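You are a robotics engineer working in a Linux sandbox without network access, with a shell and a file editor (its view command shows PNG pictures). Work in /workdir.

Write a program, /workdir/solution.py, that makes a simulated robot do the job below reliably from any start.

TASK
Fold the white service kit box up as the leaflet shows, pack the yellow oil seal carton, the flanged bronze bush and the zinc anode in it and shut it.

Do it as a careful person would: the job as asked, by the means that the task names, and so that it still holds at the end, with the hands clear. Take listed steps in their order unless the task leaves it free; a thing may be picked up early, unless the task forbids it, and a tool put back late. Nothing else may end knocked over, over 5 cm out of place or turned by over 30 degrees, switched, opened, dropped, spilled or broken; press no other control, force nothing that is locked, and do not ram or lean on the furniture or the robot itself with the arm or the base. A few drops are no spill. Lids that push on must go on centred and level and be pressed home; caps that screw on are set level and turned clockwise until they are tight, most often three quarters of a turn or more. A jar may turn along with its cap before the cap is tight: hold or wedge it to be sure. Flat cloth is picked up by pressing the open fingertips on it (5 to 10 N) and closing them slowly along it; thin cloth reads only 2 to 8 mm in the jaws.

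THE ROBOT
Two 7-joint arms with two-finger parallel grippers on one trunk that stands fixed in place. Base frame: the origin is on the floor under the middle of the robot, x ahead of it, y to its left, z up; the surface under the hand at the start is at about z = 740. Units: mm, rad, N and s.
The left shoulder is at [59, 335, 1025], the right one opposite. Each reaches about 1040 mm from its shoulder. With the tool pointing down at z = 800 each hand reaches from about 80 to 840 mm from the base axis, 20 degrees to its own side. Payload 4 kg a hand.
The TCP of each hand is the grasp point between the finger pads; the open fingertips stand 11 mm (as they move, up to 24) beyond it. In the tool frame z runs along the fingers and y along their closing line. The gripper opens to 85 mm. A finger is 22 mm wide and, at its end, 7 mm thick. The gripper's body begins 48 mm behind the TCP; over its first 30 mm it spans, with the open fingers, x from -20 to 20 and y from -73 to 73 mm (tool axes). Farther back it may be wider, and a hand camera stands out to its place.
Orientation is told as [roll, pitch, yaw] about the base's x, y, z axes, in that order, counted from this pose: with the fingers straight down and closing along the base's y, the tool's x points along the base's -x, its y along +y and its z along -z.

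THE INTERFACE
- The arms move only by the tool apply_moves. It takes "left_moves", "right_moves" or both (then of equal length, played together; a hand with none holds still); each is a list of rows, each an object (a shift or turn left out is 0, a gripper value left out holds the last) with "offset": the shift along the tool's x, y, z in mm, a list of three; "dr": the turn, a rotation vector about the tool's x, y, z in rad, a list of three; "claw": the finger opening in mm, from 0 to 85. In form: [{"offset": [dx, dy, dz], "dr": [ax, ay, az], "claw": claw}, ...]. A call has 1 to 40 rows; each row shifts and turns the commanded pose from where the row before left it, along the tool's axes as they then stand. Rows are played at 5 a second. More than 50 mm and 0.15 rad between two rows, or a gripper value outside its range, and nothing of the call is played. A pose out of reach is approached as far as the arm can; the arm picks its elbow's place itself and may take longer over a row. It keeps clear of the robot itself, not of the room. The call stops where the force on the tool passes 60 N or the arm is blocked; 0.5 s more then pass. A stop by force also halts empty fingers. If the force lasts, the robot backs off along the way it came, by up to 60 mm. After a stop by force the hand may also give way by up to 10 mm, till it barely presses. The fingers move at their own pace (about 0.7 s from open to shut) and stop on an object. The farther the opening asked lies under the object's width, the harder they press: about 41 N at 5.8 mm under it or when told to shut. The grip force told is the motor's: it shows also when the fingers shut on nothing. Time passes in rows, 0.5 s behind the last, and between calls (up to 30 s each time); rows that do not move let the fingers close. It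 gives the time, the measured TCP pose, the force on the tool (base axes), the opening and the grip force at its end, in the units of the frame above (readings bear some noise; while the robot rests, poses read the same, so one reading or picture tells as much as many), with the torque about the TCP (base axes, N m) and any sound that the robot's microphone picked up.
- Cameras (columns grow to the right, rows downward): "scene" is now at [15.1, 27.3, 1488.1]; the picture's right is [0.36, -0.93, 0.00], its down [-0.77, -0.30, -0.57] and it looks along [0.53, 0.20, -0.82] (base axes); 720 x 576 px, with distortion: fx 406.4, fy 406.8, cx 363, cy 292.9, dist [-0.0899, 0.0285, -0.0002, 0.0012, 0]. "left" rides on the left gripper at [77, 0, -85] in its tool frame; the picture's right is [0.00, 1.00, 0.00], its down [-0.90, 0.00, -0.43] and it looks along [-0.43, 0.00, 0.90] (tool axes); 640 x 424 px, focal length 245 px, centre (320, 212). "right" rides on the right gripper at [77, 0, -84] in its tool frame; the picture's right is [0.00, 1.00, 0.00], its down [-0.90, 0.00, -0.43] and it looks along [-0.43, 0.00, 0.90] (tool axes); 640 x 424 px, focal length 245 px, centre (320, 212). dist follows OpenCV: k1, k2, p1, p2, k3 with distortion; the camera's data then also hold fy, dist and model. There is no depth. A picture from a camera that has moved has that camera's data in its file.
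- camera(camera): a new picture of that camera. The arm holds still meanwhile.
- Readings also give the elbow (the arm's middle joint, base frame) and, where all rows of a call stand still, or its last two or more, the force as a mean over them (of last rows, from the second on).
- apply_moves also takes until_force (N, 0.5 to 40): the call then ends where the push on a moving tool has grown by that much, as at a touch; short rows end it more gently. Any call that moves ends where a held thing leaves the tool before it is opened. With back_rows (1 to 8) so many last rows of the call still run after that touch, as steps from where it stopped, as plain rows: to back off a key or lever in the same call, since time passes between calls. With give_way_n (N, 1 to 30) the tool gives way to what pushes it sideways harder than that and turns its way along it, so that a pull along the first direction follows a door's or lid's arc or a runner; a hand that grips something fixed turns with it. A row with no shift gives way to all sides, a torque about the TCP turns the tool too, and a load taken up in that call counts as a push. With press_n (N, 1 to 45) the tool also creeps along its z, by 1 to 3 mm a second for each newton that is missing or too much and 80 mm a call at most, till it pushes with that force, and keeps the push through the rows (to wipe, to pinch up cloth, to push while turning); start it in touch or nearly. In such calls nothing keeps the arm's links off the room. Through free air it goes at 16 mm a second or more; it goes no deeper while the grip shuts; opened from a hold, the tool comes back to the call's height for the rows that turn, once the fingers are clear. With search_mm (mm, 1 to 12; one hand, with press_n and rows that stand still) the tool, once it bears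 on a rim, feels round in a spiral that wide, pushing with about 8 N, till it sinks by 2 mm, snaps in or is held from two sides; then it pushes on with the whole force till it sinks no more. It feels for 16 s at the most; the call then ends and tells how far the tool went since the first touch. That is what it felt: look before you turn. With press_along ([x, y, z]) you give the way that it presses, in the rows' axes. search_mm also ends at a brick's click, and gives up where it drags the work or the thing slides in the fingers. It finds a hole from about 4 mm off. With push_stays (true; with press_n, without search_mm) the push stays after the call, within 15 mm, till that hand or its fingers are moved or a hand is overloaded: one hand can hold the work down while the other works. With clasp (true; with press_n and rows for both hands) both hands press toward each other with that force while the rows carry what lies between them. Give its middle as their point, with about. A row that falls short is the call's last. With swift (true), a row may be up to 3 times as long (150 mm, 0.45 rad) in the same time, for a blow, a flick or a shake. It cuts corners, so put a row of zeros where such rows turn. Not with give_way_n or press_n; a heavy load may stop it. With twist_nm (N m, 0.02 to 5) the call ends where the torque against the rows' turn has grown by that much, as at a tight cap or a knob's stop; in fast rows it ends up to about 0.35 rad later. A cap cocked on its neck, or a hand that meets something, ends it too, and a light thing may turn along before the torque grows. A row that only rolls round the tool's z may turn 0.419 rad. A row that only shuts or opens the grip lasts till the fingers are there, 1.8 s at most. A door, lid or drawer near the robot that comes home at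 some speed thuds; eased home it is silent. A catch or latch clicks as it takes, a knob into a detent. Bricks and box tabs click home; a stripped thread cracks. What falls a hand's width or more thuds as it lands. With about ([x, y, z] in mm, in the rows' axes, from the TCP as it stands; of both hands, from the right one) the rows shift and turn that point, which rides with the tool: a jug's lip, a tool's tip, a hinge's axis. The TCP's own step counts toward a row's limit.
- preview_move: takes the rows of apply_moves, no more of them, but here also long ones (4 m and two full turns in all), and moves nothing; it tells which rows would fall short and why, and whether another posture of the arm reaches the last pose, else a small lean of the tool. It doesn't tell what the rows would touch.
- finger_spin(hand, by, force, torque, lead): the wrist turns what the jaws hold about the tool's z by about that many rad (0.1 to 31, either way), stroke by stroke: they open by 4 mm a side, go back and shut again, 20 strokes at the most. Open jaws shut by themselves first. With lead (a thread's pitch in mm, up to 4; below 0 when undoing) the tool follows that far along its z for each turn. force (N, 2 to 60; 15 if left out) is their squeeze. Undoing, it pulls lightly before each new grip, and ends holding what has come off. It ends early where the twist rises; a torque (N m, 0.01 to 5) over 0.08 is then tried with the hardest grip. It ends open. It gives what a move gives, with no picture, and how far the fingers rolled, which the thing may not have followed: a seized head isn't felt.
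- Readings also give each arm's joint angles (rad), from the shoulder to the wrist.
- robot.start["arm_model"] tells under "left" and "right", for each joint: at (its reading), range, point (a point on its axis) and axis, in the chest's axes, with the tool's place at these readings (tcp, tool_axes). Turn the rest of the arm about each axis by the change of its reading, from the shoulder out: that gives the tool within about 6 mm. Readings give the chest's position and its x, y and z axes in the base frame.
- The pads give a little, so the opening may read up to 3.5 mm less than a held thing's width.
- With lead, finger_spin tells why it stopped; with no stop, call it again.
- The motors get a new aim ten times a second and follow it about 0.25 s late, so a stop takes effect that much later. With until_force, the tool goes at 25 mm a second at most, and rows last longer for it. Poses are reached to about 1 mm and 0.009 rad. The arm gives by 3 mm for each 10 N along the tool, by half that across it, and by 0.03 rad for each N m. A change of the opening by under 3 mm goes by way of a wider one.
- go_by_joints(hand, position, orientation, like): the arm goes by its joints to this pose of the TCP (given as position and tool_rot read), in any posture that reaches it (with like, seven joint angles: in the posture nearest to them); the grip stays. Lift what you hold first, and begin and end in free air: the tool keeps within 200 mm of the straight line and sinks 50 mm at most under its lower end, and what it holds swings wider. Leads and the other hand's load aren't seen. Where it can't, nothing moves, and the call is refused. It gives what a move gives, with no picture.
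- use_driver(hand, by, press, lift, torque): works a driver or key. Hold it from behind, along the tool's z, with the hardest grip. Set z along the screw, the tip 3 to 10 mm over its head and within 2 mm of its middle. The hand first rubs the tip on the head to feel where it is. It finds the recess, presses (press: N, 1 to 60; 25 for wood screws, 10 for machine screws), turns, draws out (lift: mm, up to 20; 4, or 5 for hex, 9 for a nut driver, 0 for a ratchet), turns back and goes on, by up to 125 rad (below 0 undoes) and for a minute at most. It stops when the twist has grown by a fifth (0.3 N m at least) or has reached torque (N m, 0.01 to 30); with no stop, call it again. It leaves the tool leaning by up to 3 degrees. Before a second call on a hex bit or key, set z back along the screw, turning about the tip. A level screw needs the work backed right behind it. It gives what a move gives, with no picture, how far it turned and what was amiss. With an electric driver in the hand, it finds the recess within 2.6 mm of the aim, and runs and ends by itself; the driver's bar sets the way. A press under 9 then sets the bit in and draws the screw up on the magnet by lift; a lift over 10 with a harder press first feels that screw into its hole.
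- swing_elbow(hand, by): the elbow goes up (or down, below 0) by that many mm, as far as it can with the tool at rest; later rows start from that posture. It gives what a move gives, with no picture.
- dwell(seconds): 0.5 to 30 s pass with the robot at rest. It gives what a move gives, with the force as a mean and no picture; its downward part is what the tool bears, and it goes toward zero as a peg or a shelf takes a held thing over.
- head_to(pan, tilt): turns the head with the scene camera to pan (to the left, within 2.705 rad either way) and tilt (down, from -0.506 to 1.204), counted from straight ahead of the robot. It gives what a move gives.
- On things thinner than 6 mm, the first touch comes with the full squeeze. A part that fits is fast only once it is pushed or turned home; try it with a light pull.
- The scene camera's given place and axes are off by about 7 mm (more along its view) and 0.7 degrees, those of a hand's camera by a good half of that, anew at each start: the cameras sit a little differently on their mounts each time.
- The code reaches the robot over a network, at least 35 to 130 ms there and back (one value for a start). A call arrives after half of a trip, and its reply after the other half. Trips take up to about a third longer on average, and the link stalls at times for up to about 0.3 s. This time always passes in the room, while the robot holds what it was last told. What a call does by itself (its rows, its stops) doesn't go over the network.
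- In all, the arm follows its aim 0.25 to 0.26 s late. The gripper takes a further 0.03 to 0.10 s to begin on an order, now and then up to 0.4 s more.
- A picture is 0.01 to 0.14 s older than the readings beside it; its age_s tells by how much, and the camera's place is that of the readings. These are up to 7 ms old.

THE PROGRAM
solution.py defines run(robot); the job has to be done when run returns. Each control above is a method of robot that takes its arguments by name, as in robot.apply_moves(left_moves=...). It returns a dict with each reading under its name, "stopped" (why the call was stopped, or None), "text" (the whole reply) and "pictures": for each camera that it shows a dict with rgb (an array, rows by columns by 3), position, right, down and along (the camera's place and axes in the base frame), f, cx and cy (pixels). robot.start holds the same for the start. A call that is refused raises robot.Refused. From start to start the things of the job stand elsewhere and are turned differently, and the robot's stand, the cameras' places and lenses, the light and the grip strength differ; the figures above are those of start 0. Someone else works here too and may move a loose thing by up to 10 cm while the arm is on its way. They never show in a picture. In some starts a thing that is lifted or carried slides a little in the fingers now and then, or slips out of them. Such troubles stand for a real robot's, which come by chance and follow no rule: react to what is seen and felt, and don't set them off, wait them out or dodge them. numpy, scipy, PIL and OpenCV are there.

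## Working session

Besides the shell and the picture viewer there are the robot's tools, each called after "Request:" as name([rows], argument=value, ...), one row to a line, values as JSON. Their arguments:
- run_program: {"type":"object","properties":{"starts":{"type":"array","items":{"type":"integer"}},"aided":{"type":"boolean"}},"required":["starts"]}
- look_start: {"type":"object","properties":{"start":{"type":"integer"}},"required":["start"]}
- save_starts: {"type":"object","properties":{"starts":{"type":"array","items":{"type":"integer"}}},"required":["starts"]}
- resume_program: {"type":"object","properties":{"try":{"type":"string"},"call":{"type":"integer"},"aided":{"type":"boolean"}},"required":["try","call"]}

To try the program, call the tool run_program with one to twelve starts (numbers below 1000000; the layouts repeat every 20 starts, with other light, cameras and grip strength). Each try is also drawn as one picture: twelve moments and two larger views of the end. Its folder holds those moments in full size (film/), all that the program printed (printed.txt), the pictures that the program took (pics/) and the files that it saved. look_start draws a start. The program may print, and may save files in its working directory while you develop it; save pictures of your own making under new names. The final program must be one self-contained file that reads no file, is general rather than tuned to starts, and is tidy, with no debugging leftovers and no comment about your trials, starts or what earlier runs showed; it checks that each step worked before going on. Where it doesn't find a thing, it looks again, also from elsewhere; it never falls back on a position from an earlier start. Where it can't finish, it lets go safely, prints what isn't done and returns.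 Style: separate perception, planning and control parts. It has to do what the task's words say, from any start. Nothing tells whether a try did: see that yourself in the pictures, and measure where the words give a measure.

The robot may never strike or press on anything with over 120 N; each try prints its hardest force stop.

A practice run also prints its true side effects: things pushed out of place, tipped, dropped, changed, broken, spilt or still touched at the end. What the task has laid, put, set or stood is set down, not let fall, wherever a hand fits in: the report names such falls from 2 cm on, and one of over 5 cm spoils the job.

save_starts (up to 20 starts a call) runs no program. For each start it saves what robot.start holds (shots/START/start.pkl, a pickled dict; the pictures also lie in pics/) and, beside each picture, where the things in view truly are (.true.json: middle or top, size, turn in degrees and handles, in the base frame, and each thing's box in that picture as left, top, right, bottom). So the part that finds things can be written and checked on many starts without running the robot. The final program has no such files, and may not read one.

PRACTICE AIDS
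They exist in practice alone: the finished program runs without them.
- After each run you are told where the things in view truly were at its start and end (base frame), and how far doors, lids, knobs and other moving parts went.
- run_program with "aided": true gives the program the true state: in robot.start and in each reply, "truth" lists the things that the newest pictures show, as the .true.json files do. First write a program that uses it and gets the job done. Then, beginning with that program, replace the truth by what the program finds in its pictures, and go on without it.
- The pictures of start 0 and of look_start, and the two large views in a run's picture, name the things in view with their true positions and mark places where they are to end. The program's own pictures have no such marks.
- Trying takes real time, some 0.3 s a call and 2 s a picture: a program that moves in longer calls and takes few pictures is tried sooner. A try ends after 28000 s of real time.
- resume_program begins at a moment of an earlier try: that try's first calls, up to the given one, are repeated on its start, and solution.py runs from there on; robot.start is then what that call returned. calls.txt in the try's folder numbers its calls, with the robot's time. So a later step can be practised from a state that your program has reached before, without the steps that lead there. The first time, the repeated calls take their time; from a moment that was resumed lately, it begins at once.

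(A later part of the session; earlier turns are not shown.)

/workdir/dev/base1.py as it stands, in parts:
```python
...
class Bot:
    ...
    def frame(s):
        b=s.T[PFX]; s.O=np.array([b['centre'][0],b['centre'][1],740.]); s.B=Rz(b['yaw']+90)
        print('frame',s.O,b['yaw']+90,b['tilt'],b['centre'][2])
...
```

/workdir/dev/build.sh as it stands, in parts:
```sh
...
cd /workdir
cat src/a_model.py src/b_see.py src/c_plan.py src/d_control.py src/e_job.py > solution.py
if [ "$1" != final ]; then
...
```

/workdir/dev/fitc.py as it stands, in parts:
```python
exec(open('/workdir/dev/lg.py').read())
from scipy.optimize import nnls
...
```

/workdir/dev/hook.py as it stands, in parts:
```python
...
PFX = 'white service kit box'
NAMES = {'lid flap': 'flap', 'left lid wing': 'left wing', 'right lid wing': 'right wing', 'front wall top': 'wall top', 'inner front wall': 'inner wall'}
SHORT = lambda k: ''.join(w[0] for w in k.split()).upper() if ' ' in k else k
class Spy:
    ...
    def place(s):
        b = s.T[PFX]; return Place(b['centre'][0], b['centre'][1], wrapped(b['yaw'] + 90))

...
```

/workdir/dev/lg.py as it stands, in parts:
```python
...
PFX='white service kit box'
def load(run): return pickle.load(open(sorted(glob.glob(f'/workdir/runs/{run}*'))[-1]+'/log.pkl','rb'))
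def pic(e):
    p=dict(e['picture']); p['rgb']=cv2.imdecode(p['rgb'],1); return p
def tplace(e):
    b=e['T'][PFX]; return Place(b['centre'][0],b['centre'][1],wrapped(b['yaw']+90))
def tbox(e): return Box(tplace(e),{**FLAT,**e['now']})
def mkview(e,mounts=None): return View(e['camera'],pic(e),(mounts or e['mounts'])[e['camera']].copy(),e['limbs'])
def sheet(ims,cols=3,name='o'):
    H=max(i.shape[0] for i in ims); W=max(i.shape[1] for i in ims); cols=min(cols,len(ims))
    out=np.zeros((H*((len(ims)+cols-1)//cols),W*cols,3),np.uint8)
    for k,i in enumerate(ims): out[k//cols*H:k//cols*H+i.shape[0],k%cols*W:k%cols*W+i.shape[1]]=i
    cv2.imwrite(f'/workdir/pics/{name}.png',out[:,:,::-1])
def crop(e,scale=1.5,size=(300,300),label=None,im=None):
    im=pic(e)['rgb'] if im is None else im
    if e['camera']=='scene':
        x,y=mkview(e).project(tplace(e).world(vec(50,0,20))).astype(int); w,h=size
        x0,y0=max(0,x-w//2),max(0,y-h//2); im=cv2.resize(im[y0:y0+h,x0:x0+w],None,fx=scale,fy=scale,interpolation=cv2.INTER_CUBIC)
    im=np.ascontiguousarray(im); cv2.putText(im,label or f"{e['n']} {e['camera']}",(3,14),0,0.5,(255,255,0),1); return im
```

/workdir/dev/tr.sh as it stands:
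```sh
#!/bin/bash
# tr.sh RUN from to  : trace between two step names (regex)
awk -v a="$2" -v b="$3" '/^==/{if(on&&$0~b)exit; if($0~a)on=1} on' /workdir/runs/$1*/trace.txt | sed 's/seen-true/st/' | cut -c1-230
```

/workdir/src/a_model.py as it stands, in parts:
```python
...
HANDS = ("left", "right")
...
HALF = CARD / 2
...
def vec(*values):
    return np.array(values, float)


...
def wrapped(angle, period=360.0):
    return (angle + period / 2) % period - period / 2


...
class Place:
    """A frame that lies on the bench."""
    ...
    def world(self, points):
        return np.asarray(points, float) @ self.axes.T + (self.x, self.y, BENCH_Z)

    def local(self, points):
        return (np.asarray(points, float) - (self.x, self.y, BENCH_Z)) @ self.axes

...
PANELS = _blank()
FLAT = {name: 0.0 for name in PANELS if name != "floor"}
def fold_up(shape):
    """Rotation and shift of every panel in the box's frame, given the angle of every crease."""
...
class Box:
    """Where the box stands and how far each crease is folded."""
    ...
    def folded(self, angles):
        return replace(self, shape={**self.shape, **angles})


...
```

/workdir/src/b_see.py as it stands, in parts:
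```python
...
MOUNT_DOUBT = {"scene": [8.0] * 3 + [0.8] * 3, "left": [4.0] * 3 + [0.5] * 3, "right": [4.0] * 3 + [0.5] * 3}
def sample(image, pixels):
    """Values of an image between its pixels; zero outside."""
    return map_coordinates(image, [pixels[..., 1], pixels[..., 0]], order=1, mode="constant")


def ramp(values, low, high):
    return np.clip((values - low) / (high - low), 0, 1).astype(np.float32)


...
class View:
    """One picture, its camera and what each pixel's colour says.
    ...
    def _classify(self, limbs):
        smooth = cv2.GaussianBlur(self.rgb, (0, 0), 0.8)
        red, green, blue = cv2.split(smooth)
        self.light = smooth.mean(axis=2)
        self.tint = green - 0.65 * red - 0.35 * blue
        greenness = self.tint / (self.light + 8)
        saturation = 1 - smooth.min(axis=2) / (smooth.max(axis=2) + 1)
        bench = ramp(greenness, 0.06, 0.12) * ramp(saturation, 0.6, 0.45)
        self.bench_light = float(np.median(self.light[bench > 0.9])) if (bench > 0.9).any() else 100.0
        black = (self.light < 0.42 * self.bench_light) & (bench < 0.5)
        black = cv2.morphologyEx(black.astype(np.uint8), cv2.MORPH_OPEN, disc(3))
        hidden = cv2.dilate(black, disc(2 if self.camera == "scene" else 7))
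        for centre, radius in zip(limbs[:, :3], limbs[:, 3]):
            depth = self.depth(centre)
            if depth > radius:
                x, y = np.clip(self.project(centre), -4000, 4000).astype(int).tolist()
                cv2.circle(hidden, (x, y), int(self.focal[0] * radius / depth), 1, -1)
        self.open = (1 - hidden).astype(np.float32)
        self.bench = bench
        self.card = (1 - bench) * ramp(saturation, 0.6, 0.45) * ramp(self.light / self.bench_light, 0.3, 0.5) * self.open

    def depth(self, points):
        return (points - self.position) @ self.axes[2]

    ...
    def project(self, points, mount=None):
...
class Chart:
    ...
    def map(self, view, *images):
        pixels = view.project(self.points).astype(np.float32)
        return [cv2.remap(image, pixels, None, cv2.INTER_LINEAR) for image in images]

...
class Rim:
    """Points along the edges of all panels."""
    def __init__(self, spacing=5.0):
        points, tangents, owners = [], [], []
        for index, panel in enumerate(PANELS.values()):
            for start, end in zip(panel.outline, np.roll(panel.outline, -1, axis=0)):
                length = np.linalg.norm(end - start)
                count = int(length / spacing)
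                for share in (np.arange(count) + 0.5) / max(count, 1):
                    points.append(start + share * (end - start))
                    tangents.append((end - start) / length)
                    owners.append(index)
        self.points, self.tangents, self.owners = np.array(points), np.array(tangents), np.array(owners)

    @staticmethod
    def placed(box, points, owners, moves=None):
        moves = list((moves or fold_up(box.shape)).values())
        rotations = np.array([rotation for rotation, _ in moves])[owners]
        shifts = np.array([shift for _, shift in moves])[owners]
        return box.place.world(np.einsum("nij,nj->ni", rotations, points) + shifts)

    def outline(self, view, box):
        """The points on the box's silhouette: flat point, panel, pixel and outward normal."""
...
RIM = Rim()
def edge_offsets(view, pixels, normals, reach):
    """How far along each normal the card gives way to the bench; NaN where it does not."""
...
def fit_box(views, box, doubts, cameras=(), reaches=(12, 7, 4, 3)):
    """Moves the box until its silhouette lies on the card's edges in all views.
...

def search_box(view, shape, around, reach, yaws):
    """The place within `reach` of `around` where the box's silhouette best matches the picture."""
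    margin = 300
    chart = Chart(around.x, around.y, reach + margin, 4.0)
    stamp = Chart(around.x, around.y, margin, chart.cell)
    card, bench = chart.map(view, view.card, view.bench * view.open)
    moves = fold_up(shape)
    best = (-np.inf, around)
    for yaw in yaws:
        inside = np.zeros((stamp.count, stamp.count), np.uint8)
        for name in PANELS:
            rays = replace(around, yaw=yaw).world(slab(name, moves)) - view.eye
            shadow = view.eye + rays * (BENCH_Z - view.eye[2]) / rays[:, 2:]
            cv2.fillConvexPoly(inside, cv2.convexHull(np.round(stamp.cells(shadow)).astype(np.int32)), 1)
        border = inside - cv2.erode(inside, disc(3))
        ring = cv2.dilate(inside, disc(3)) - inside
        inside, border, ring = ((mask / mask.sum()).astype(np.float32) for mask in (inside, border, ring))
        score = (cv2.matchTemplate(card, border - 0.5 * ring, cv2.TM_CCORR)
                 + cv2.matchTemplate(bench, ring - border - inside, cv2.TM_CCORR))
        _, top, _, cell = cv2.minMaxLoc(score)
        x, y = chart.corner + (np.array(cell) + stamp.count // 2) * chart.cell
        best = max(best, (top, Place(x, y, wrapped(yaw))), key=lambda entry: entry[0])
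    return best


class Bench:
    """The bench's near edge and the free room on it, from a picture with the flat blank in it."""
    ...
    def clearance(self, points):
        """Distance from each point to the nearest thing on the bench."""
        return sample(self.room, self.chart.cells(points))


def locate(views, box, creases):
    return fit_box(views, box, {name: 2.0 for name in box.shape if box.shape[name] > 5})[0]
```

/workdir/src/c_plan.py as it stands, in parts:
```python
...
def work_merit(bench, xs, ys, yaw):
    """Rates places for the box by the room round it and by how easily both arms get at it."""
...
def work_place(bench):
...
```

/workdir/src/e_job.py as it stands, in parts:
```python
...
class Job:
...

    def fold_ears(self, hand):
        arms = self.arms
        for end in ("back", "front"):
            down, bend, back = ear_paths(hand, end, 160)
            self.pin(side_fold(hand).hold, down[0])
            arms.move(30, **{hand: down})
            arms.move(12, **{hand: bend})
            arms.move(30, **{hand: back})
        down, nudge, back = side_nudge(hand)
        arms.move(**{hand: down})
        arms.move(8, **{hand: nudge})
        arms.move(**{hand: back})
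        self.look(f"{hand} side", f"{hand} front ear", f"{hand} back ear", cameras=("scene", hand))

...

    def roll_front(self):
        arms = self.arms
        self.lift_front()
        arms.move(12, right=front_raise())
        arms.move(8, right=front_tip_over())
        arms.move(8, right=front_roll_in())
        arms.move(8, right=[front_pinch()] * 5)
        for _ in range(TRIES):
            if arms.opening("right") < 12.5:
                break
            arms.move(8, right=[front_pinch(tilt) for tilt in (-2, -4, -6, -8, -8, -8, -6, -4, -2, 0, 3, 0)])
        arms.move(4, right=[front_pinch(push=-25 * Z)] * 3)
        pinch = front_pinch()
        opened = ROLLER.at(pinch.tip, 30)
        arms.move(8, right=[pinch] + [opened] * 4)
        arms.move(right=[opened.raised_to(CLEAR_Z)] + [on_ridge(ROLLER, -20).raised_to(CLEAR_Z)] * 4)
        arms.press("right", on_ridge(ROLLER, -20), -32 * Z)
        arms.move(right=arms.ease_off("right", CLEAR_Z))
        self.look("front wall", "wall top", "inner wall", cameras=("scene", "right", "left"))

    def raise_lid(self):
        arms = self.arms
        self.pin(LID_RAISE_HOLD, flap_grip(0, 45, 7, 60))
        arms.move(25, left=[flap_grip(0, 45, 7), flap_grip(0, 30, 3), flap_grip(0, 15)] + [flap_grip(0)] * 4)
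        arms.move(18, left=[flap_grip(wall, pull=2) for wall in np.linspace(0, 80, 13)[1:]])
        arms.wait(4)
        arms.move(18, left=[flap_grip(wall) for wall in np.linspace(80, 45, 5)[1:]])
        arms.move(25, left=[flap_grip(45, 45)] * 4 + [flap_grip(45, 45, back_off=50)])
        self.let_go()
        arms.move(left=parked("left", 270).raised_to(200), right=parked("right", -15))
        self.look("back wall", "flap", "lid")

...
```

View /workdir/pics/o.png

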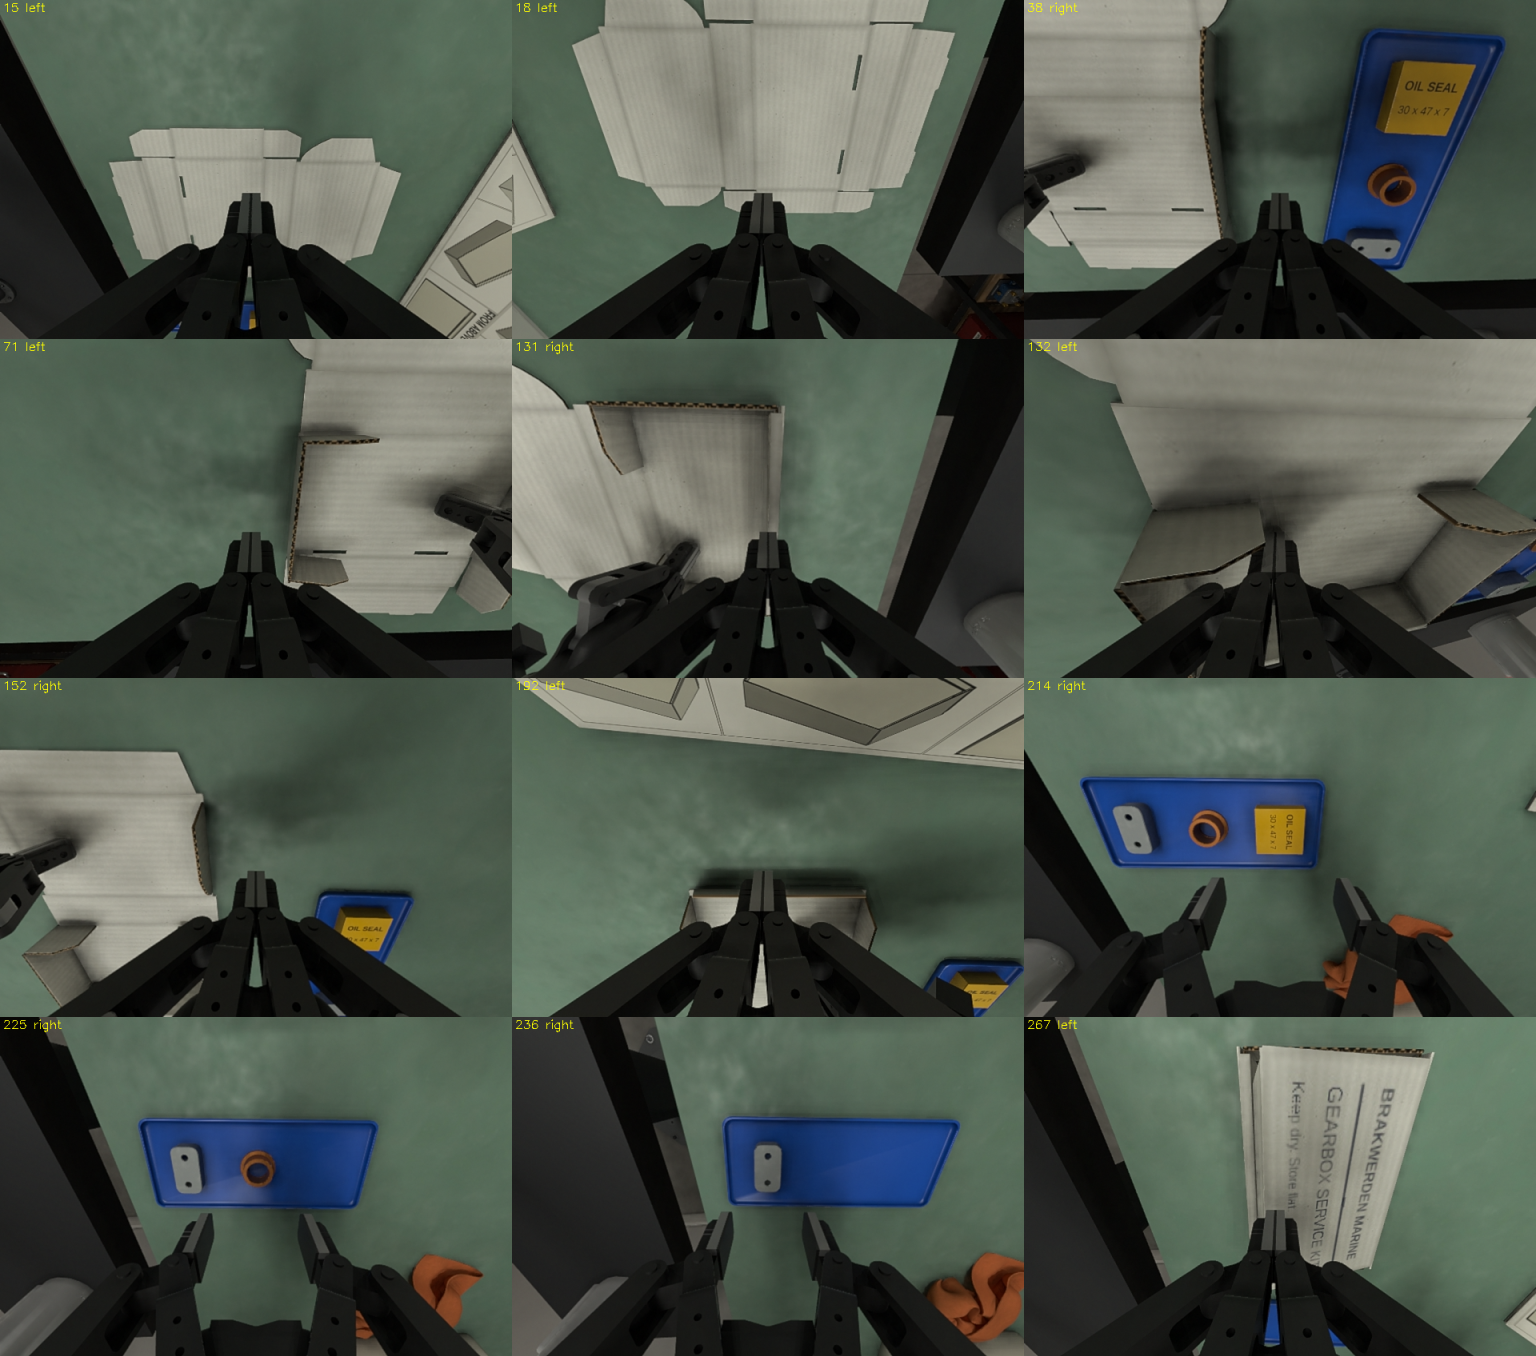

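```bash
cd /workdir; python3 - <<'E'
s=open('src/b_see.py').read()
i=s.index('def locate(')
s=s[:i]
s=s.replace('''        self.light = smooth.mean(axis=2)
''','''        self.light = smooth.mean(axis=2)
        self.slopes = np.gradient(np.log(smooth + 15), axis=(1, 0))
''')
s=s.replace('''    def depth(self, points):
''','''    def contrast(self, pixels, directions):
        """How fast the colour changes along `directions` at these pixels."""
        along_x, along_y = (cv2.remap(slope, pixels[None].astype(np.float32), None, cv2.INTER_LINEAR)[0] for slope in self.slopes)
        return np.linalg.norm(along_x * directions[:, :1] + along_y * directions[:, 1:], axis=1)

    def depth(self, points):
''')
s=s.replace('''def search_box(''','''def unhidden(eye, points, moves):
    """Whether the line of sight to each point is free of card; all in the box's frame."""
    free = np.ones(len(points), bool)
    for name, (rotation, shift) in moves.items():
        start, ends = (eye - shift) @ rotation, (points - shift) @ rotation
        crosses = (start[2] - HALF) * (ends[:, 2] - HALF) < 0
        ends = ends[crosses]
        hits = start[:2] + (ends[:, :2] - start[:2]) * (start[2] - HALF) / (start[2] - ends[:, 2:])
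        corners = PANELS[name].outline[:, :2]
        sides, spokes = np.roll(corners, -1, axis=0) - corners, hits[:, None] - corners
        turns = sides[:, 0] * spokes[..., 1] - sides[:, 1] * spokes[..., 0]
        free[crosses] &= ~((turns > 0).all(axis=1) | (turns < 0).all(axis=1))
    return free


def edge_support(views, box, names):
    """How much of these panels' edges the pictures show where the model has them, less what they do not."""
    moves = fold_up(box.shape)
    chosen = np.isin(RIM.owners, [list(PANELS).index(name) for name in names]) & ~RIM.on_crease
    flat = np.vstack([RIM.points[chosen] + side * Z for side in (HALF, -HALF)])
    owners, tangents = np.tile(RIM.owners[chosen], 2), np.tile(RIM.tangents[chosen], (2, 1))
    points, ahead = (Rim.placed(box, flat + offset, owners, moves) for offset in (0, tangents))
    total = 0.0
    for view in views:
        pixels = view.project(points)
        along = view.project(ahead) - pixels
        length = np.linalg.norm(along, axis=1)
        along /= length[:, None] + 1e-9
        across = along[:, ::-1] * (1, -1)
        strength = np.max([view.contrast(pixels + shift * across, across) - 0.5 * view.contrast(pixels + shift * across, along)
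                           for shift in (-1, 0, 1)], axis=0)
        weight = (sample(view.open, pixels) > 0.9) * unhidden(box.place.local(view.eye), box.place.local(points), moves)
        total += (weight * np.minimum(length, 1) * (ramp(strength, 0.02, 0.14) - 0.35)).sum()
    return total


def carried_by(name):
    """This panel and all that hang on it."""
    return [name] + [child for other, panel in PANELS.items() if panel.parent == name for child in carried_by(other)]


def scan_crease(views, box, name):
    """The angle at which a crease's panels best match the pictures."""
    names = carried_by(name)
    angles = np.arange(-24.0 if "ear" in name else 0.0, 135, 3)
    support = np.array([edge_support(views, box.folded({name: angle}), names) for angle in angles])
    return float(angles[np.argmax(np.convolve(support, (0.25, 0.5, 0.25), "same"))])


def search_box(''')
s=s.replace('''        points, tangents, owners = [], [], []
''','''        points, tangents, owners, on_crease = [], [], [], []
''').replace('''                    owners.append(index)
        self.points, self.tangents, self.owners = np.array(points), np.array(tangents), np.array(owners)
''','''                    owners.append(index)
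                    on_crease.append((end == panel.outline[0]).all())
        self.points, self.tangents, self.owners, self.on_crease = map(np.array, (points, tangents, owners, on_crease))
''')
s+='''def locate(views, box, creases):
    return fit_box(views, box, {name: 2.0 for name in box.shape if box.shape[name] > 5})[0]


'''
open('src/b_see.py','w').write(s)
E
cat > dev/t2.py <<'E'
exec(open('/workdir/dev/lg.py').read())
import time
def groups(L):
    G=[];cur=[]
    for e in L:
        if e['call']=='camera': cur.append(e)
        elif cur: G.append(cur); cur=[]
    return G+([cur] if cur else [])
if __name__=='__main__':
  for run in sys.argv[1:]:
    L=load(run); prev=dict(FLAT); print(run)
    for g in groups(L):
        e=g[-1]; fn=e['where'][-1].split(':')[0]
        if fn not in ('fold','fold_ears','roll_front','raise_lid','shut'): continue
        tb=tbox(e); vs=[mkview(x) for x in g]; t0=time.time()
        box=replace(tb,place=fit_box(vs,tb,{})[0].place)
        o=''
        for k in FLAT:
            if abs(tb.shape[k]-prev[k])>12:
                o+=f" {k} {tb.shape[k]:.0f}>{scan_crease(vs,box,k):.0f}/{scan_crease(vs[:1],box,k):.0f};"
        prev=tb.shape; print(' ',e['n'],fn,o,f'{time.time()-t0:.1f}s')
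E
python3 dev/t2.py 041_start8 041_start2 041_start4
```

```text
041_start8
  38 fold  right side 84>84/90; 0.5s
  58 fold  left side 83>84/111; 0.5s
  71 fold_ears  left front ear 88>90/90; left back ear 88>90/87; 0.9s
  93 fold_ears  right front ear 89>90/3; right back ear 89>90/87; 0.9s
  132 roll_front  front wall 89>90/84; wall top 90>93/3; inner wall 89>90/15; 1.9s
  152 fold  right wing 91>90/93; 0.6s
  172 fold  left wing 90>93/111; 0.6s
  192 fold  flap 62>51/48; 0.5s
  212 raise_lid  back wall 35>36/36; 0.5s
  247 shut  0.1s
  249 shut  0.1s
  258 shut  back wall 91>93/93; lid 63>90/90; 0.8s
  267 shut  lid 79>78/99; flap 91>90/12; 1.1s
  276 shut  lid 93>93/93; 0.8s
041_start2
  57 fold  right side 83>84/87; 0.5s
  77 fold  left side 84>84/105; 0.5s
  90 fold_ears  left back ear 90>90/87; 0.5s
  110 fold_ears  right front ear 87>87/90; right back ear 88>90/87; 0.9s
  151 roll_front  front wall 62>60/57; wall top 92>39/3; left side 65>66/105; 1.9s
  170 fold  right wing 92>93/93; 0.6s
  190 fold  left wing 92>93/105; 0.5s
  210 fold  flap 62>60/75; 0.5s
  230 raise_lid  back wall 36>57/57; 0.5s
  265 shut  front wall 48>45/45; 0.4s
  267 shut  0.1s
  276 shut  back wall 91>114/114; lid 55>60/60; right back ear 120>78/78; 1.1s
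  286 shut  lid 41>42/42; right back ear 94>78/75; 1.1s
  296 shut  flap 7>63/63; left back ear 88>33/84; 1.1s
041_start4
  56 fold  right side 83>84/90; 0.5s
  76 fold  left side 84>84/111; 0.6s
  89 fold_ears  left front ear 88>87/90; left back ear 88>90/90; 0.9s
  110 fold_ears  right front ear 88>90/87; right back ear 88>90/93; 0.9s
  152 roll_front  front wall 89>90/84; wall top 90>102/3; inner wall 89>90/102; 1.6s
  172 fold  right wing 88>90/93; 0.4s
  192 fold  left wing 79>75/108; 0.4s
  198 fold  left wing 99>99/111; 0.4s
  218 fold  flap 64>21/51; 0.5s
  238 raise_lid  back wall 36>57/57; 0.4s
  273 shut  0.1s
  275 shut  0.1s
  284 shut  back wall 91>93/93; lid 65>66/66; 0.8s
  293 shut  lid 78>72/72; 0.6s
  306 shut  back wall 51>51/105; lid 54>126/117; flap -6>3/3; 1.8s
```

```bash
cd /workdir; python3 - <<'E'
exec(open('/workdir/dev/lg.py').read())
P=[]
for run in ('041_start8','041_start2','041_start4'):
    L=load(run)
    for h in HANDS:
        last=None
        for e in L:
            if e['call']!='apply_moves' or h not in e['hands']: continue
            F=np.array(e[h+'_force']); p=np.array(e[h+'_position']); d=p-e['aim'][h][0]
            ok=np.linalg.norm(F)<2.5 and not e['stopped'] and 'out of reach' not in e['text']
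            if ok and last is not None:
                mv=p-last[0]; P.append(np.r_[np.linalg.norm(mv),last[1],d,mv/np.linalg.norm(mv)])
            last=(p,d) if ok else None
P=np.array(P)
for lo,hi in ((0,20),(20,70),(70,150),(150,999)):
    m=(P[:,0]>lo)&(P[:,0]<=hi); a,b=P[m,1:4].ravel(),P[m,4:7].ravel()
    print(lo,hi,m.sum(),'rms %.2f'%b.std(),'slope %.2f'%((a@b)/(a@a)),'along %.2f'%(P[m,4:7]*P[m,7:]).sum(1).mean())
E
dev/tr.sh 041_start4 "roll the front" "right wing" | sed -n '12,40p'; dev/tr.sh 041_start4 "left wing" "flap" | sed -n '12,40p';  dev/tr.sh 041_start8 "shut the" xx | sed -n '8,60p'
```

```text
0 20 35 rms 0.65 slope 0.12 along 0.12
20 70 119 rms 1.02 slope -0.04 along 0.12
70 150 118 rms 1.20 slope -0.08 along -0.03
150 999 103 rms 1.43 slope -0.16 along 0.00
120 0s bear_down:1045 scene 
   st [-1.5 -0.2 -0.8] 
121 214s lift_front:1154 |r [-144 -119 10] e[-4 -2 0] P[-1 0 0] w0 
122 216s lift_front:1155 |r [-137 -109 -1] e[3 -10 0] P[2 14 -1] w0 WT=-2
123 219s lift_front:1157 |r [-116 -107 52] e[1 -7 -3] P[2 12 1] w0 WT=4 IW=3 FW=42 box(477,148,1)
124 222s lift_front:1158 |r [-173 -19 5] e[4 1 1] P[1 0 0] w0 WT=1 FW=15
125 223s let_go:1050 |l [-18 30 20] e[1 0 0] P[0 1 1] w0 
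126 224s let_go:1050 |l [-18 29 26] e[0 0 1] P[1 -1 0] w0 
127 225s lift_front:1160 |l [29 37 26] e[1 2 1] P[0 0 0] w0 
128 0s lift_front:1161 scene 
   st [-5.  -7.6 -5.3] USING TRUTH
129 226s bear_down:1042 |l [27 34 14] e[-1 -1 0] P[0 0 0] w0 
130 227s bear_down:1044 |l [26 34 5] e[0 0 9] P[6 -2 -19] w0 
131 228s bear_down:1044 |l [26 34 5] e[7 -2 15] P[1 -1 -28] w0 
132 229s bear_down:1044 |l [26 34 5] e[10 -3 17] P[-4 1 -31] w0 
133 0s bear_down:1045 scene 
   st [-2.6 -6.5 -5.3] USING TRUTH
134 232s roll_front:1167 |r [-73 -20 72] e[1 0 2] P[2 -1 -1] w0 WT=6 IW=6 FW=88
135 237s roll_front:1168 |r [-32 -18 60] e[2 2 2] P[2 0 -4] w0 LFE=100 WT=59 IW=9 FW=91 LS=82 RFE=99
136 243s roll_front:1169 |r [-48 -18 22] e[6 2 12] P[0 0 -1] w36 stopped in row 26 (right hand): the held thing left the tool; the commanded pose is now the measured one LFE=93 WT=98 IW=29 LS=91 RFE=93 RS=91
137 244s roll_front:1169 |l [26 36 5] e[10 -3 18] P[1 -1 -4] w0 |r [-51 -17 17] e[3 3 7] P[-1 1 0] w30 stopped in row 6 (right hand): the held thing left the tool; the commanded pose is now the measured one IW=43
138 247s roll_front:1169 |l [26 36 4] e[10 -2 17] P[-6 1 -30] w0 |r [-54 -18 15] e[0 2 6] P[1 -2 -6] w24 LFE=91 IW=53 RFE=91
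139 248s roll_front:1170 |r [-57 -18 15] e[3 2 5] P[-3 -2 -4] w19 WT=89 IW=72 FW=88
140 251s roll_front:1174 |r [-62 -18 15] e[-1 2 6] P[2 -3 -6] w9 WT=73 IW=108
141 253s roll_front:1175 |r [-62 -18 15] e[-1 2 16] P[7 5 -24] w9 
142 255s roll_front:1178 |r [-59 -20 10] e[1 0 1] P[0 0 -1] w30 WT=78 IW=101 RS=88
143 258s roll_front:1179 |r [-60 -20 71] e[1 0 -1] P[0 0 0] w0 
144 259s roll_front:1180 |r [-59 -19 46] e[1 1 11] P[2 3 -15] w0 heard: click, click WT=81 IW=98 FW=91
145 260s roll_front:1180 |r [-59 -19 45] e[3 3 18] P[1 3 -26] w0 WT=88 IW=91
182 0s bear_down:1045 scene 
   st [-1.7 -0.5  0.1] 
183 309s lift_edge:1106 |l [179 150 11] e[2 4 -1] P[0 0 0] w0 
184 311s lift_edge:1107 |l [176 137 0] e[0 12 1] P[3 -17 -3] w0 
185 314s lift_edge:1109 |l [177 116 32] e[0 2 7] P[3 -8 -10] w0 LW=69
186 316s lift_edge:1111 |l [177 145 35] e[0 -4 0] P[0 0 0] w0 LW=32
187 317s bend:1116 |l [177 150 5] e[0 0 1] P[0 1 0] w0 
188 321s bend:1117 |l [176 78 12] e[-1 -2 2] P[-1 -1 -3] w0 LW=158
189 328s bend:1118 |l [176 78 12] e[-1 -2 1] P[0 0 -4] w0 |r [173 -44 2] e[7 2 30] P[0 6 -31] w0 
190 330s bend:1120 |l [176 148 72] e[-1 -2 0] P[0 0 0] w0 LW=79
191 0s fold:1130 scene 
192 0s fold:1130 left 
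   st [-2.7 -0.7 -0.2] 
193 332s bend:1116 |l [177 149 5] e[0 -1 1] P[1 1 0] w0 
194 337s bend:1117 |l [178 78 9] e[1 -1 1] P[1 0 -3] w0 LW=165
195 343s bend:1118 |l [178 79 9] e[1 -1 1] P[2 -1 -2] w0 |r [173 -44 2] e[7 2 30] P[-1 5 -30] w0 
196 347s bend:1120 |l [177 150 73] e[0 0 1] P[1 1 0] w0 LW=99
197 0s fold:1130 scene 
198 0s fold:1130 left 
   st [-2.5  0.3  0. ] 
250 431s shut:1229 |l [180 15 78] e[1 0 1] P[0 0 0] w71 |r [-60 -70 59] e[1 0 1] P[0 0 0] w0 
251 432s shut:1230 |r [-61 -70 47] e[-1 0 3] P[1 1 -4] w0 
252 433s shut:1230 |r [-61 -69 46] e[0 1 8] P[1 3 -15] w0 
253 434s shut:1230 |r [-61 -69 46] e[1 3 9] P[-1 0 -17] w0 
254 440s shut:1231 |l [-30 15 130] e[0 0 1] P[-1 -1 0] w71 BW=91 lid=33
255 440s shut:1233 |r [-62 -69 60] e[0 1 -1] P[-1 0 0] w0 
256 446s shut:1234 |r [90 -150 111] e[0 0 1] P[0 0 0] w0 
257 448s shut:1235 |l [-64 14 90] e[0 -1 1] P[-2 -1 0] w71 lid=63
258 0s shut:1237 scene 
   st [-0.5 -0.6  0.7] 
259 450s shut:1238 |r [96 9 21] e[1 -1 -1] P[0 0 0] w0 
260 452s shut:1239 |r [78 11 21] e[0 1 0] P[0 0 0] w0 
261 454s shut:1240 |l [-51 16 88] e[0 1 0] P[-1 0 -1] w46 
262 458s shut:1242 |l [-26 15 57] e[0 0 1] P[3 0 -4] w48 |r [77 10 22] e[4 0 0] P[-4 0 0] w0 BW=86 lid=80 flap=103
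263 458s shut:1243 |l [-31 15 57] e[0 0 1] P[0 -1 -3] w47 |r [76 10 21] e[-2 0 -1] P[0 -1 0] w0 BW=90 lid=78 flap=96
264 460s shut:1246 |l [-31 15 95] e[0 0 -1] P[0 0 0] w60 |r [104 10 22] e[1 0 1] P[0 1 0] w0 BW=85 flap=91
265 462s shut:1248 |l [-39 0 99] e[0 0 -1] P[1 0 0] w0 |r [99 -202 120] e[-1 -2 0] P[0 -1 0] w0 
266 0s shut:1249 scene 
267 0s shut:1249 left 
   st [-0.4  0.6  0.4] 
268 464s shut:1250 |l [-37 1 65] e[1 1 0] P[0 0 0] w0 lid=84
269 466s shut:1253 |l [-38 -1 46] e[0 -1 0] P[0 1 0] w0 lid=93 flap=87
270 470s shut:1258 |l [-38 -1 46] e[0 -1 0] P[1 0 0] w0 |r [102 -201 119] e[0 -1 -1] P[1 0 0] w0 
271 472s shut:1259 |l [-39 1 80] e[-1 1 0] P[-1 0 0] w0 
272 474s shut:1260 |l [39 213 128] e[-1 -2 -2] P[0 0 0] w0 |r [41 -214 130] e[1 1 0] P[-1 0 0] w0 
273 479s shut:1261 |l [39 213 128] e[-1 -1 -1] P[0 1 0] w0 |r [41 -214 131] e[0 1 0] P[0 0 0] w0 
274 0s shut:1262 scene 
275 0s shut:1262 left 
276 0s shut:1262 right 
   st [-0.2  0.5  0.7] 
```

```bash
cd /workdir; cat > dev/t3.py <<'E'
exec(open('/workdir/dev/lg.py').read())
import json
np.set_printoptions(precision=2)
R={}
for s in range(20):
    st=pickle.load(open(f'/workdir/shots/{s}/start.pkl','rb'))
    for c in ('scene','right'):
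        t=json.load(open(f'/workdir/shots/{s}/pics/000_{c}.true.json')); t=t['things'] if isinstance(t,dict) else t
        v=View(c,st['pictures'][c],np.zeros(6),np.zeros((0,4)))
        ref=np.median(v.rgb[v.bench>0.9],axis=0); R.setdefault('bench',[]).append(np.r_[np.log(ref[0]/ref[1]),np.log(ref[2]/ref[1]),ref[1]])
        for x in t:
            if x['name'] in ('yellow oil seal carton','flanged bronze bush','zinc anode','orange towel','white service kit box','blue picking tray') and 'box' in x:
                l,tp,r,b=map(int,x['box']); w,h=r-l,b-tp
                if min(l,tp)<2 or w<8: continue
                p=v.rgb[tp+h//4:b-h//4,l+w//4:r-w//4].reshape(-1,3)
                if not len(p): continue
                q=np.log((p+4)/(ref+4)); f=np.c_[q[:,0]-q[:,1],q[:,2]-q[:,1],q[:,1]]
                if 'bush' in x['name']: f=f[f[:,0]>0.2]
                if len(f): R.setdefault(x['name']+' '+c,[]).append(np.median(f,axis=0))
for k,v in R.items(): print(k,len(v),'p5',np.percentile(v,5,axis=0),'med',np.median(v,axis=0),'p95',np.percentile(v,95,axis=0))
E
python3 dev/t3.py; python3 - <<'E'
exec(open('/workdir/dev/lg.py').read())
ims=[]
for r in ('041_start2','041_start4'):
    L=load(r); C=[e for e in L if e['call']=='camera' and e['camera']=='right' and e['where'][-1].startswith('pack')]
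    ims+=[cv2.resize(crop(e),None,fx=0.6,fy=0.6,interpolation=cv2.INTER_AREA) for e in (C[0],C[1],C[5],C[8])]
sheet(ims,4)
E
```

```text
bench 40 p5 [-0.25 -0.23 87.9 ] med [ -0.18  -0.16 108.  ] p95 [ -0.12  -0.09 128.05]
white service kit box scene 20 p5 [0.19 0.09 0.44] med [0.2  0.09 0.52] p95 [0.21 0.1  0.62]
yellow oil seal carton scene 20 p5 [ 0.4  -2.19 -0.04] med [ 0.43 -1.73  0.23] p95 [ 0.45 -1.39  0.38]
flanged bronze bush scene 20 p5 [ 0.53 -0.19 -1.17] med [ 0.58 -0.06 -1.04] p95 [ 0.72  0.08 -0.87]
zinc anode scene 20 p5 [ 0.15  0.12 -0.01] med [0.17 0.13 0.13] p95 [0.17 0.14 0.22]
blue picking tray scene 14 p5 [-0.65  0.81 -0.67] med [-0.45  0.84 -0.56] p95 [-0.35  0.88 -0.47]
orange towel scene 12 p5 [ 0.79 -0.44 -0.82] med [ 0.82 -0.4  -0.75] p95 [ 0.83 -0.38 -0.66]
yellow oil seal carton right 18 p5 [ 0.32 -1.82  0.23] med [ 0.42 -1.41  0.4 ] p95 [ 0.44 -0.2   0.56]
flanged bronze bush right 19 p5 [ 0.36 -0.16 -1.  ] med [ 0.53 -0.04 -0.55] p95 [0.67 0.13 0.07]
orange towel right 12 p5 [ 0.53 -0.45 -0.87] med [ 0.82 -0.41 -0.67] p95 [ 0.84 -0.19 -0.57]
white service kit box right 16 p5 [0.18 0.08 0.54] med [0.19 0.09 0.6 ] p95 [0.2  0.1  0.66]
zinc anode right 16 p5 [0.15 0.12 0.16] med [0.16 0.13 0.25] p95 [0.17 0.14 0.4 ]
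blue picking tray right 10 p5 [-0.63  0.46 -0.51] med [-0.26  0.74 -0.32] p95 [ 0.05  0.87 -0.  ]
```

View /workdir/pics/o.png

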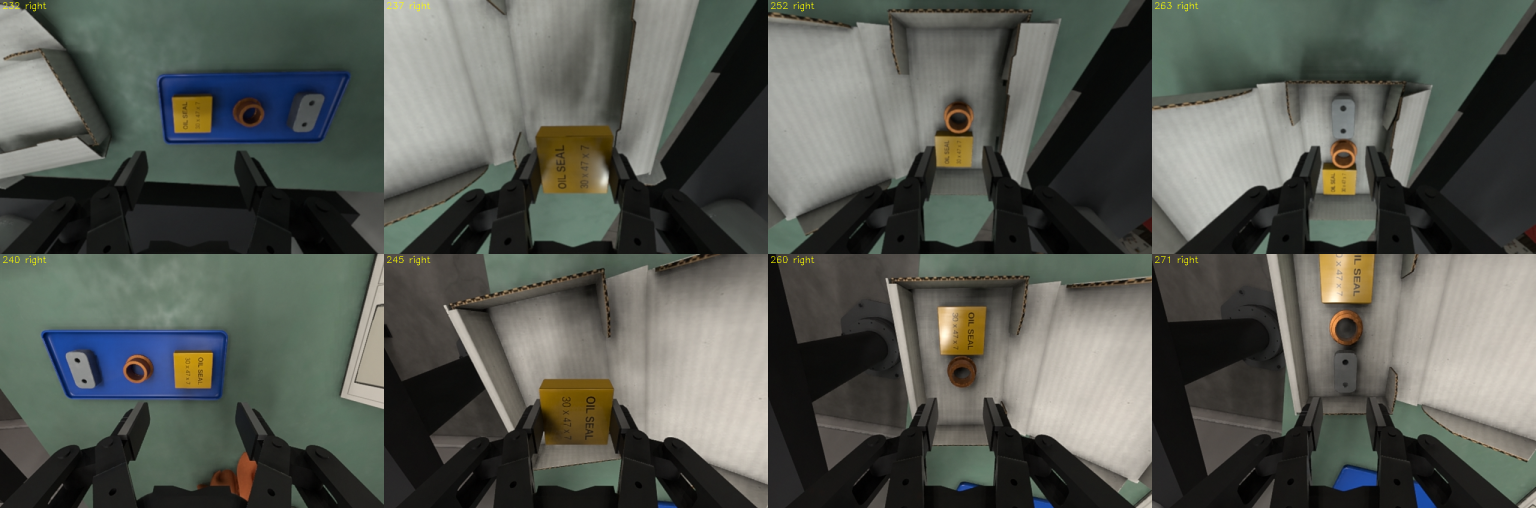

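```bash
cd /workdir; dev/tr.sh 041_start4 slide "right side" | grep -E "107[67]|st "; dev/tr.sh 041_start8 slide "right side" | grep -E "107[67]|st "; python3 - <<'E'
exec(open('/workdir/dev/lg.py').read())
for s in range(20):
    import json
    st=pickle.load(open(f'/workdir/shots/{s}/start.pkl','rb'))
    t=json.load(open(f'/workdir/shots/{s}/pics/000_scene.true.json')); t=t['things'] if isinstance(t,dict) else t
    b=[x for x in t if x['name']==PFX][0]
    v=View('scene',st['pictures']['scene'],np.zeros(6),np.zeros((0,4)))
    box,n=fit_box([v],Box(Place(b['centre'][0],b['centre'][1],wrapped(b['yaw']+90)),FLAT),{},reaches=(20,12,7,4,3))
    B=Bench(v,box.place); g=work_place(B); p=box.place
    room=lambda q:B.clearance(p.world(q))
    print(s,f'edge {B.edge:.0f} at ({p.x:.0f},{p.y:.0f},{p.yaw:.0f}) goal ({g.x:.0f},{g.y:.0f},{g.yaw:.0f}) merit {work_merit(B,vec(g.x),vec(g.y),g.yaw)[0]:.0f}','room L R flap front',room(np.array([(0,145,0),(0,-145,0),(260,0,0),(-156,0,0)])).round())
E
```

```text
   st [-5.6 -1.8 -0. ] 
7 19s drag_to:1076 |l [736 174 4] e[0 0 4] P[1 0 -5] w0 |r [520 43 2] e[0 -1 4] P[2 0 -8] w0 
8 22s drag_to:1077 |l [662 207 4] e[2 2 4] P[1 -4 -9] w0 |r [441 89 3] e[6 -1 4] P[-3 0 -8] w0 box(501,133,4)
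   st [-8.  -1.6  0.2] 
   st [-7.  -1.8 -0. ] 
16 34s drag_to:1076 |l [686 196 2] e[1 -1 4] P[2 -2 -7] w0 |r [466 70 2] e[0 0 4] P[2 3 -6] w0 
17 35s drag_to:1077 |l [668 201 2] e[8 -4 4] P[-3 2 -9] w0 |r [438 90 2] e[2 0 4] P[-3 2 -9] w0 box(485,142,2)
   st [-8.2 -1.2  0. ] 
   st [-7.4 -1.  -0.2] 
25 46s drag_to:1076 |l [667 202 2] e[-1 -1 4] P[2 -1 -6] w0 |r [446 83 2] e[0 2 4] P[0 1 -7] w0 
26 48s drag_to:1077 |l [662 202 3] e[1 -3 4] P[-2 2 -5] w0 |r [436 92 2] e[1 2 4] P[0 1 -6] w0 box(477,146,2)
   st [-7.4 -0.7 -0.6] 
   st [-1.5  2.9 -0.1] 
7 18s drag_to:1076 |l [644 205 3] e[0 0 4] P[3 -2 -8] w0 |r [417 93 2] e[0 -2 4] P[0 2 -8] w0 
8 19s drag_to:1077 |l [627 196 2] e[3 -1 4] P[-3 0 -7] w0 |r [392 102 2] e[2 0 4] P[-2 1 -6] w0 box(434,154,-3)
   st [-2.1  2.9  0.1] 
0 edge 182 at (348,189,19) goal (365,0,0) merit 12 room L R flap front [345.  68. 103. 192.]
1 edge 234 at (392,181,22) goal (415,185,-10) merit 6 room L R flap front [326.  87. 109. 149.]
2 edge 242 at (509,201,66) goal (405,200,-10) merit 2 room L R flap front [273.  86. 145.  68.]
3 edge 286 at (490,107,-28) goal (410,80,0) merit 13 room L R flap front [152. 111. 104. 322.]
4 edge 378 at (545,107,4) goal (460,145,0) merit -17 room L R flap front [216.  25.  58. 197.]
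5 edge 290 at (448,168,-4) goal (430,150,0) merit 17 room L R flap front [332. 139. 103. 338.]
6 edge 278 at (412,88,-1) goal (430,145,0) merit 17 room L R flap front [320.  84. 139. 287.]
7 edge 178 at (462,98,95) goal (365,0,0) merit 10 room L R flap front [292.  78. 267. 139.]
8 edge 230 at (448,154,-1) goal (410,170,-15) merit 13 room L R flap front [292.  73.  55. 209.]
9 edge 182 at (376,183,29) goal (385,0,10) merit 7 room L R flap front [351.  80. 110. 175.]
10 edge 286 at (441,312,-20) goal (385,255,0) merit -44 room L R flap front [234. 156. 113. 261.]
11 edge 242 at (440,162,-27) goal (420,175,-10) merit 15 room L R flap front [278. 139.  79. 346.]
12 edge 290 at (459,218,-28) goal (415,200,-5) merit 3 room L R flap front [239.  86. 131. 300.]
13 edge 178 at (508,117,85) goal (375,180,-15) merit -15 room L R flap front [146.  63. 141. 107.]
14 edge 374 at (591,135,64) goal (460,145,0) merit -14 room L R flap front [323. 141.  61. 141.]
15 edge 182 at (381,143,69) goal (365,240,-15) merit -20 room L R flap front [253. 156. 235.  42.]
16 edge 270 at (511,200,74) goal (410,210,-5) merit -1 room L R flap front [250. 139. 140.  41.]
17 edge 178 at (356,183,-3) goal (340,270,-15) merit -41 room L R flap front [317.  68.  46. 219.]
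18 edge 242 at (413,187,59) goal (410,85,0) merit 12 room L R flap front [411. 210. 229. 198.]
19 edge 178 at (412,183,-7) goal (370,210,-15) merit -20 room L R flap front [246.  43.  38. 245.]
```

```bash
cd /workdir; cat > dev/t4.py <<'E'
exec(open('/workdir/dev/lg.py').read())
from scipy.optimize import least_squares
def precise(e):
    T=e['T']; M={'':(0,0),' left side':(0,123.15),' right side':(0,-123.15),' back wall':(85.65,0),' front wall':(-85.65,0),' lid':(166,0),' lid flap':(242.4,0),' wall top':(-110.7,0),' inner wall':(-135.2,0)}
    p0=tplace(e); P=[(m,T[PFX+k]['centre'][:2]) for k,m in M.items() if PFX+k in T]
    f=lambda x:np.concatenate([Place(*x).world(vec(*m,0))[:2]-c for m,c in P])
    r=least_squares(f,[p0.x,p0.y,p0.yaw],loss='cauchy'); return Place(*r.x),np.abs(r.fun).max()
if __name__=='__main__':
  for run in sys.argv[1:]:
    L=load(run); S=[e for e in L if e['call']=='camera' and e['where'][-1].startswith('survey')]
    tp,res=precise(S[-1]); M={k:np.zeros(6) for k in MOUNT_DOUBT}
    vs=[View(e['camera'],pic(e),M[e['camera']],e['limbs']) for e in S]
    b,n=fit_box(vs,Box(Place(**S[0]['box'][0]),FLAT),{},tuple(M),(16,10,6,4,3,3)); p=b.place
    print(run,res,vec(p.x-tp.x,p.y-tp.y,p.yaw-tp.yaw),n,M)
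    ims=[]
    for v in vs:
        pts,own,pix,nor=RIM.outline(v,b); off=edge_offsets(v,pix,nor,3)
        print('  ',v.camera,len(off),np.isfinite(off).sum(),'mean %.2f sd %.2f'%(np.nanmean(off),np.nanstd(off)), 'by panel',[(k[:1]+k.split()[-1][:2], round(float(np.nanmean(off[own==i])),1)) for i,k in enumerate(PANELS) if np.isfinite(off[own==i]).sum()>5])
E
python3 dev/t4.py 041_start8 041_start2 041_start4
```

```text
041_start8 0.5949255711881278 [0.7 0.5 0.2] 915 {'scene': array([-1.1,  1. , -4. ,  0.1,  0.3, -0.1]), 'left': array([ 3.5,  0.7,  3.5,  0.1,  0. , -0.4]), 'right': array([ 0.4, -0.8, -3.9,  0. ,  0.1, -0.6])}
   scene 257 255 mean 0.05 sd 0.31 by panel [('iwa', 0.1), ('ffl', -0.1), ('lsi', -0.0), ('lea', 0.0), ('lea', -0.1), ('lwi', 0.3), ('rsi', -0.0), ('rea', 0.1), ('rea', -0.0), ('rwi', 0.2)]
   left 266 177 mean 0.18 sd 0.66 by panel [('iwa', 0.5), ('ffl', -0.2), ('lsi', -0.1), ('lea', 0.2), ('lea', 0.3), ('lwi', 0.5)]
   right 267 177 mean 0.20 sd 0.62 by panel [('iwa', 0.4), ('ffl', -0.1), ('rsi', -0.1), ('rea', 0.3), ('rea', 0.3), ('rwi', 0.6)]
   left 207 188 mean 0.45 sd 0.86 by panel [('iwa', 0.7), ('lli', 1.0), ('ffl', -0.1), ('lsi', 0.0), ('lea', 0.4), ('lea', 0.7), ('lwi', 0.4), ('rwi', 1.5)]
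   right 227 206 mean 0.18 sd 0.76 by panel [('iwa', -0.0), ('ffl', -0.3), ('lwi', 0.4), ('rsi', 0.1), ('rea', 0.2), ('rea', 0.7), ('rwi', 0.4)]
041_start2 0.48882595291502184 [-0.2 -0.3  0.2] 712 {'scene': array([ 5.5,  0.4, -4. , -0.8,  0.4, -0.2]), 'left': array([ 1.1,  0.9, -4.3, -0.3,  0.1,  0.2]), 'right': array([ 1.3,  0.9,  6. ,  0.1, -0.2, -0.1])}
   scene 256 211 mean 0.01 sd 0.23 by panel [('iwa', 0.0), ('ffl', -0.1), ('lsi', -0.1), ('lea', -0.0), ('lea', -0.1), ('lwi', 0.2), ('rsi', -0.0), ('rea', -0.0), ('rea', -0.0), ('rwi', 0.1)]
   left 265 131 mean 0.12 sd 0.59 by panel [('iwa', -0.3), ('ffl', -0.1), ('lsi', 0.1), ('lea', -0.1), ('lea', 0.5), ('lwi', 0.5)]
   right 268 137 mean 0.09 sd 0.67 by panel [('iwa', -0.2), ('ffl', -0.2), ('rsi', -0.1), ('rea', -0.0), ('rea', 0.9), ('rwi', 0.5)]
   left 204 139 mean 0.24 sd 0.68 by panel [('iwa', 0.1), ('lli', 0.7), ('ffl', -0.2), ('lsi', 0.2), ('lea', 0.3), ('lea', 1.1), ('lwi', 0.4), ('rwi', 1.1)]
   right 218 153 mean 0.22 sd 0.79 by panel [('iwa', -0.1), ('ffl', -0.3), ('lwi', 0.5), ('rsi', 0.0), ('rea', 0.0), ('rwi', 0.6)]
041_start4 0.5571802208692134 [-1.4  0.  -0.2] 620 {'scene': array([-1. , -3.8, -8.6, -0. ,  0. ,  0.3]), 'left': array([ 1.7,  0.4,  1.5,  0.2, -0.1, -0.3]), 'right': array([ 2. ,  2.5,  3.3,  0.6, -0.6,  0.2])}
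   scene 256 184 mean -0.00 sd 0.20 by panel [('ffl', -0.0), ('lsi', -0.1), ('lea', -0.2), ('lea', -0.0), ('lwi', 0.2), ('rsi', -0.1), ('rea', 0.0), ('rea', -0.1), ('rwi', 0.2)]
   left 266 121 mean 0.12 sd 0.50 by panel [('ffl', -0.2), ('lsi', 0.1), ('lea', 0.5), ('lwi', 0.4)]
   right 266 116 mean 0.11 sd 0.44 by panel [('ffl', -0.2), ('rsi', 0.2), ('rea', 0.1), ('rea', 0.4), ('rwi', 0.4)]
   left 211 120 mean 0.15 sd 0.76 by panel [('lli', 0.6), ('ffl', -0.4), ('lsi', 0.2), ('lea', 1.0), ('lwi', 0.3), ('rwi', 0.2)]
   right 210 120 mean 0.22 sd 0.68 by panel [('lli', 0.7), ('ffl', -0.3), ('lwi', 0.4), ('rsi', 0.1), ('rea', 0.3), ('rea', 0.8), ('rwi', 0.5)]
```

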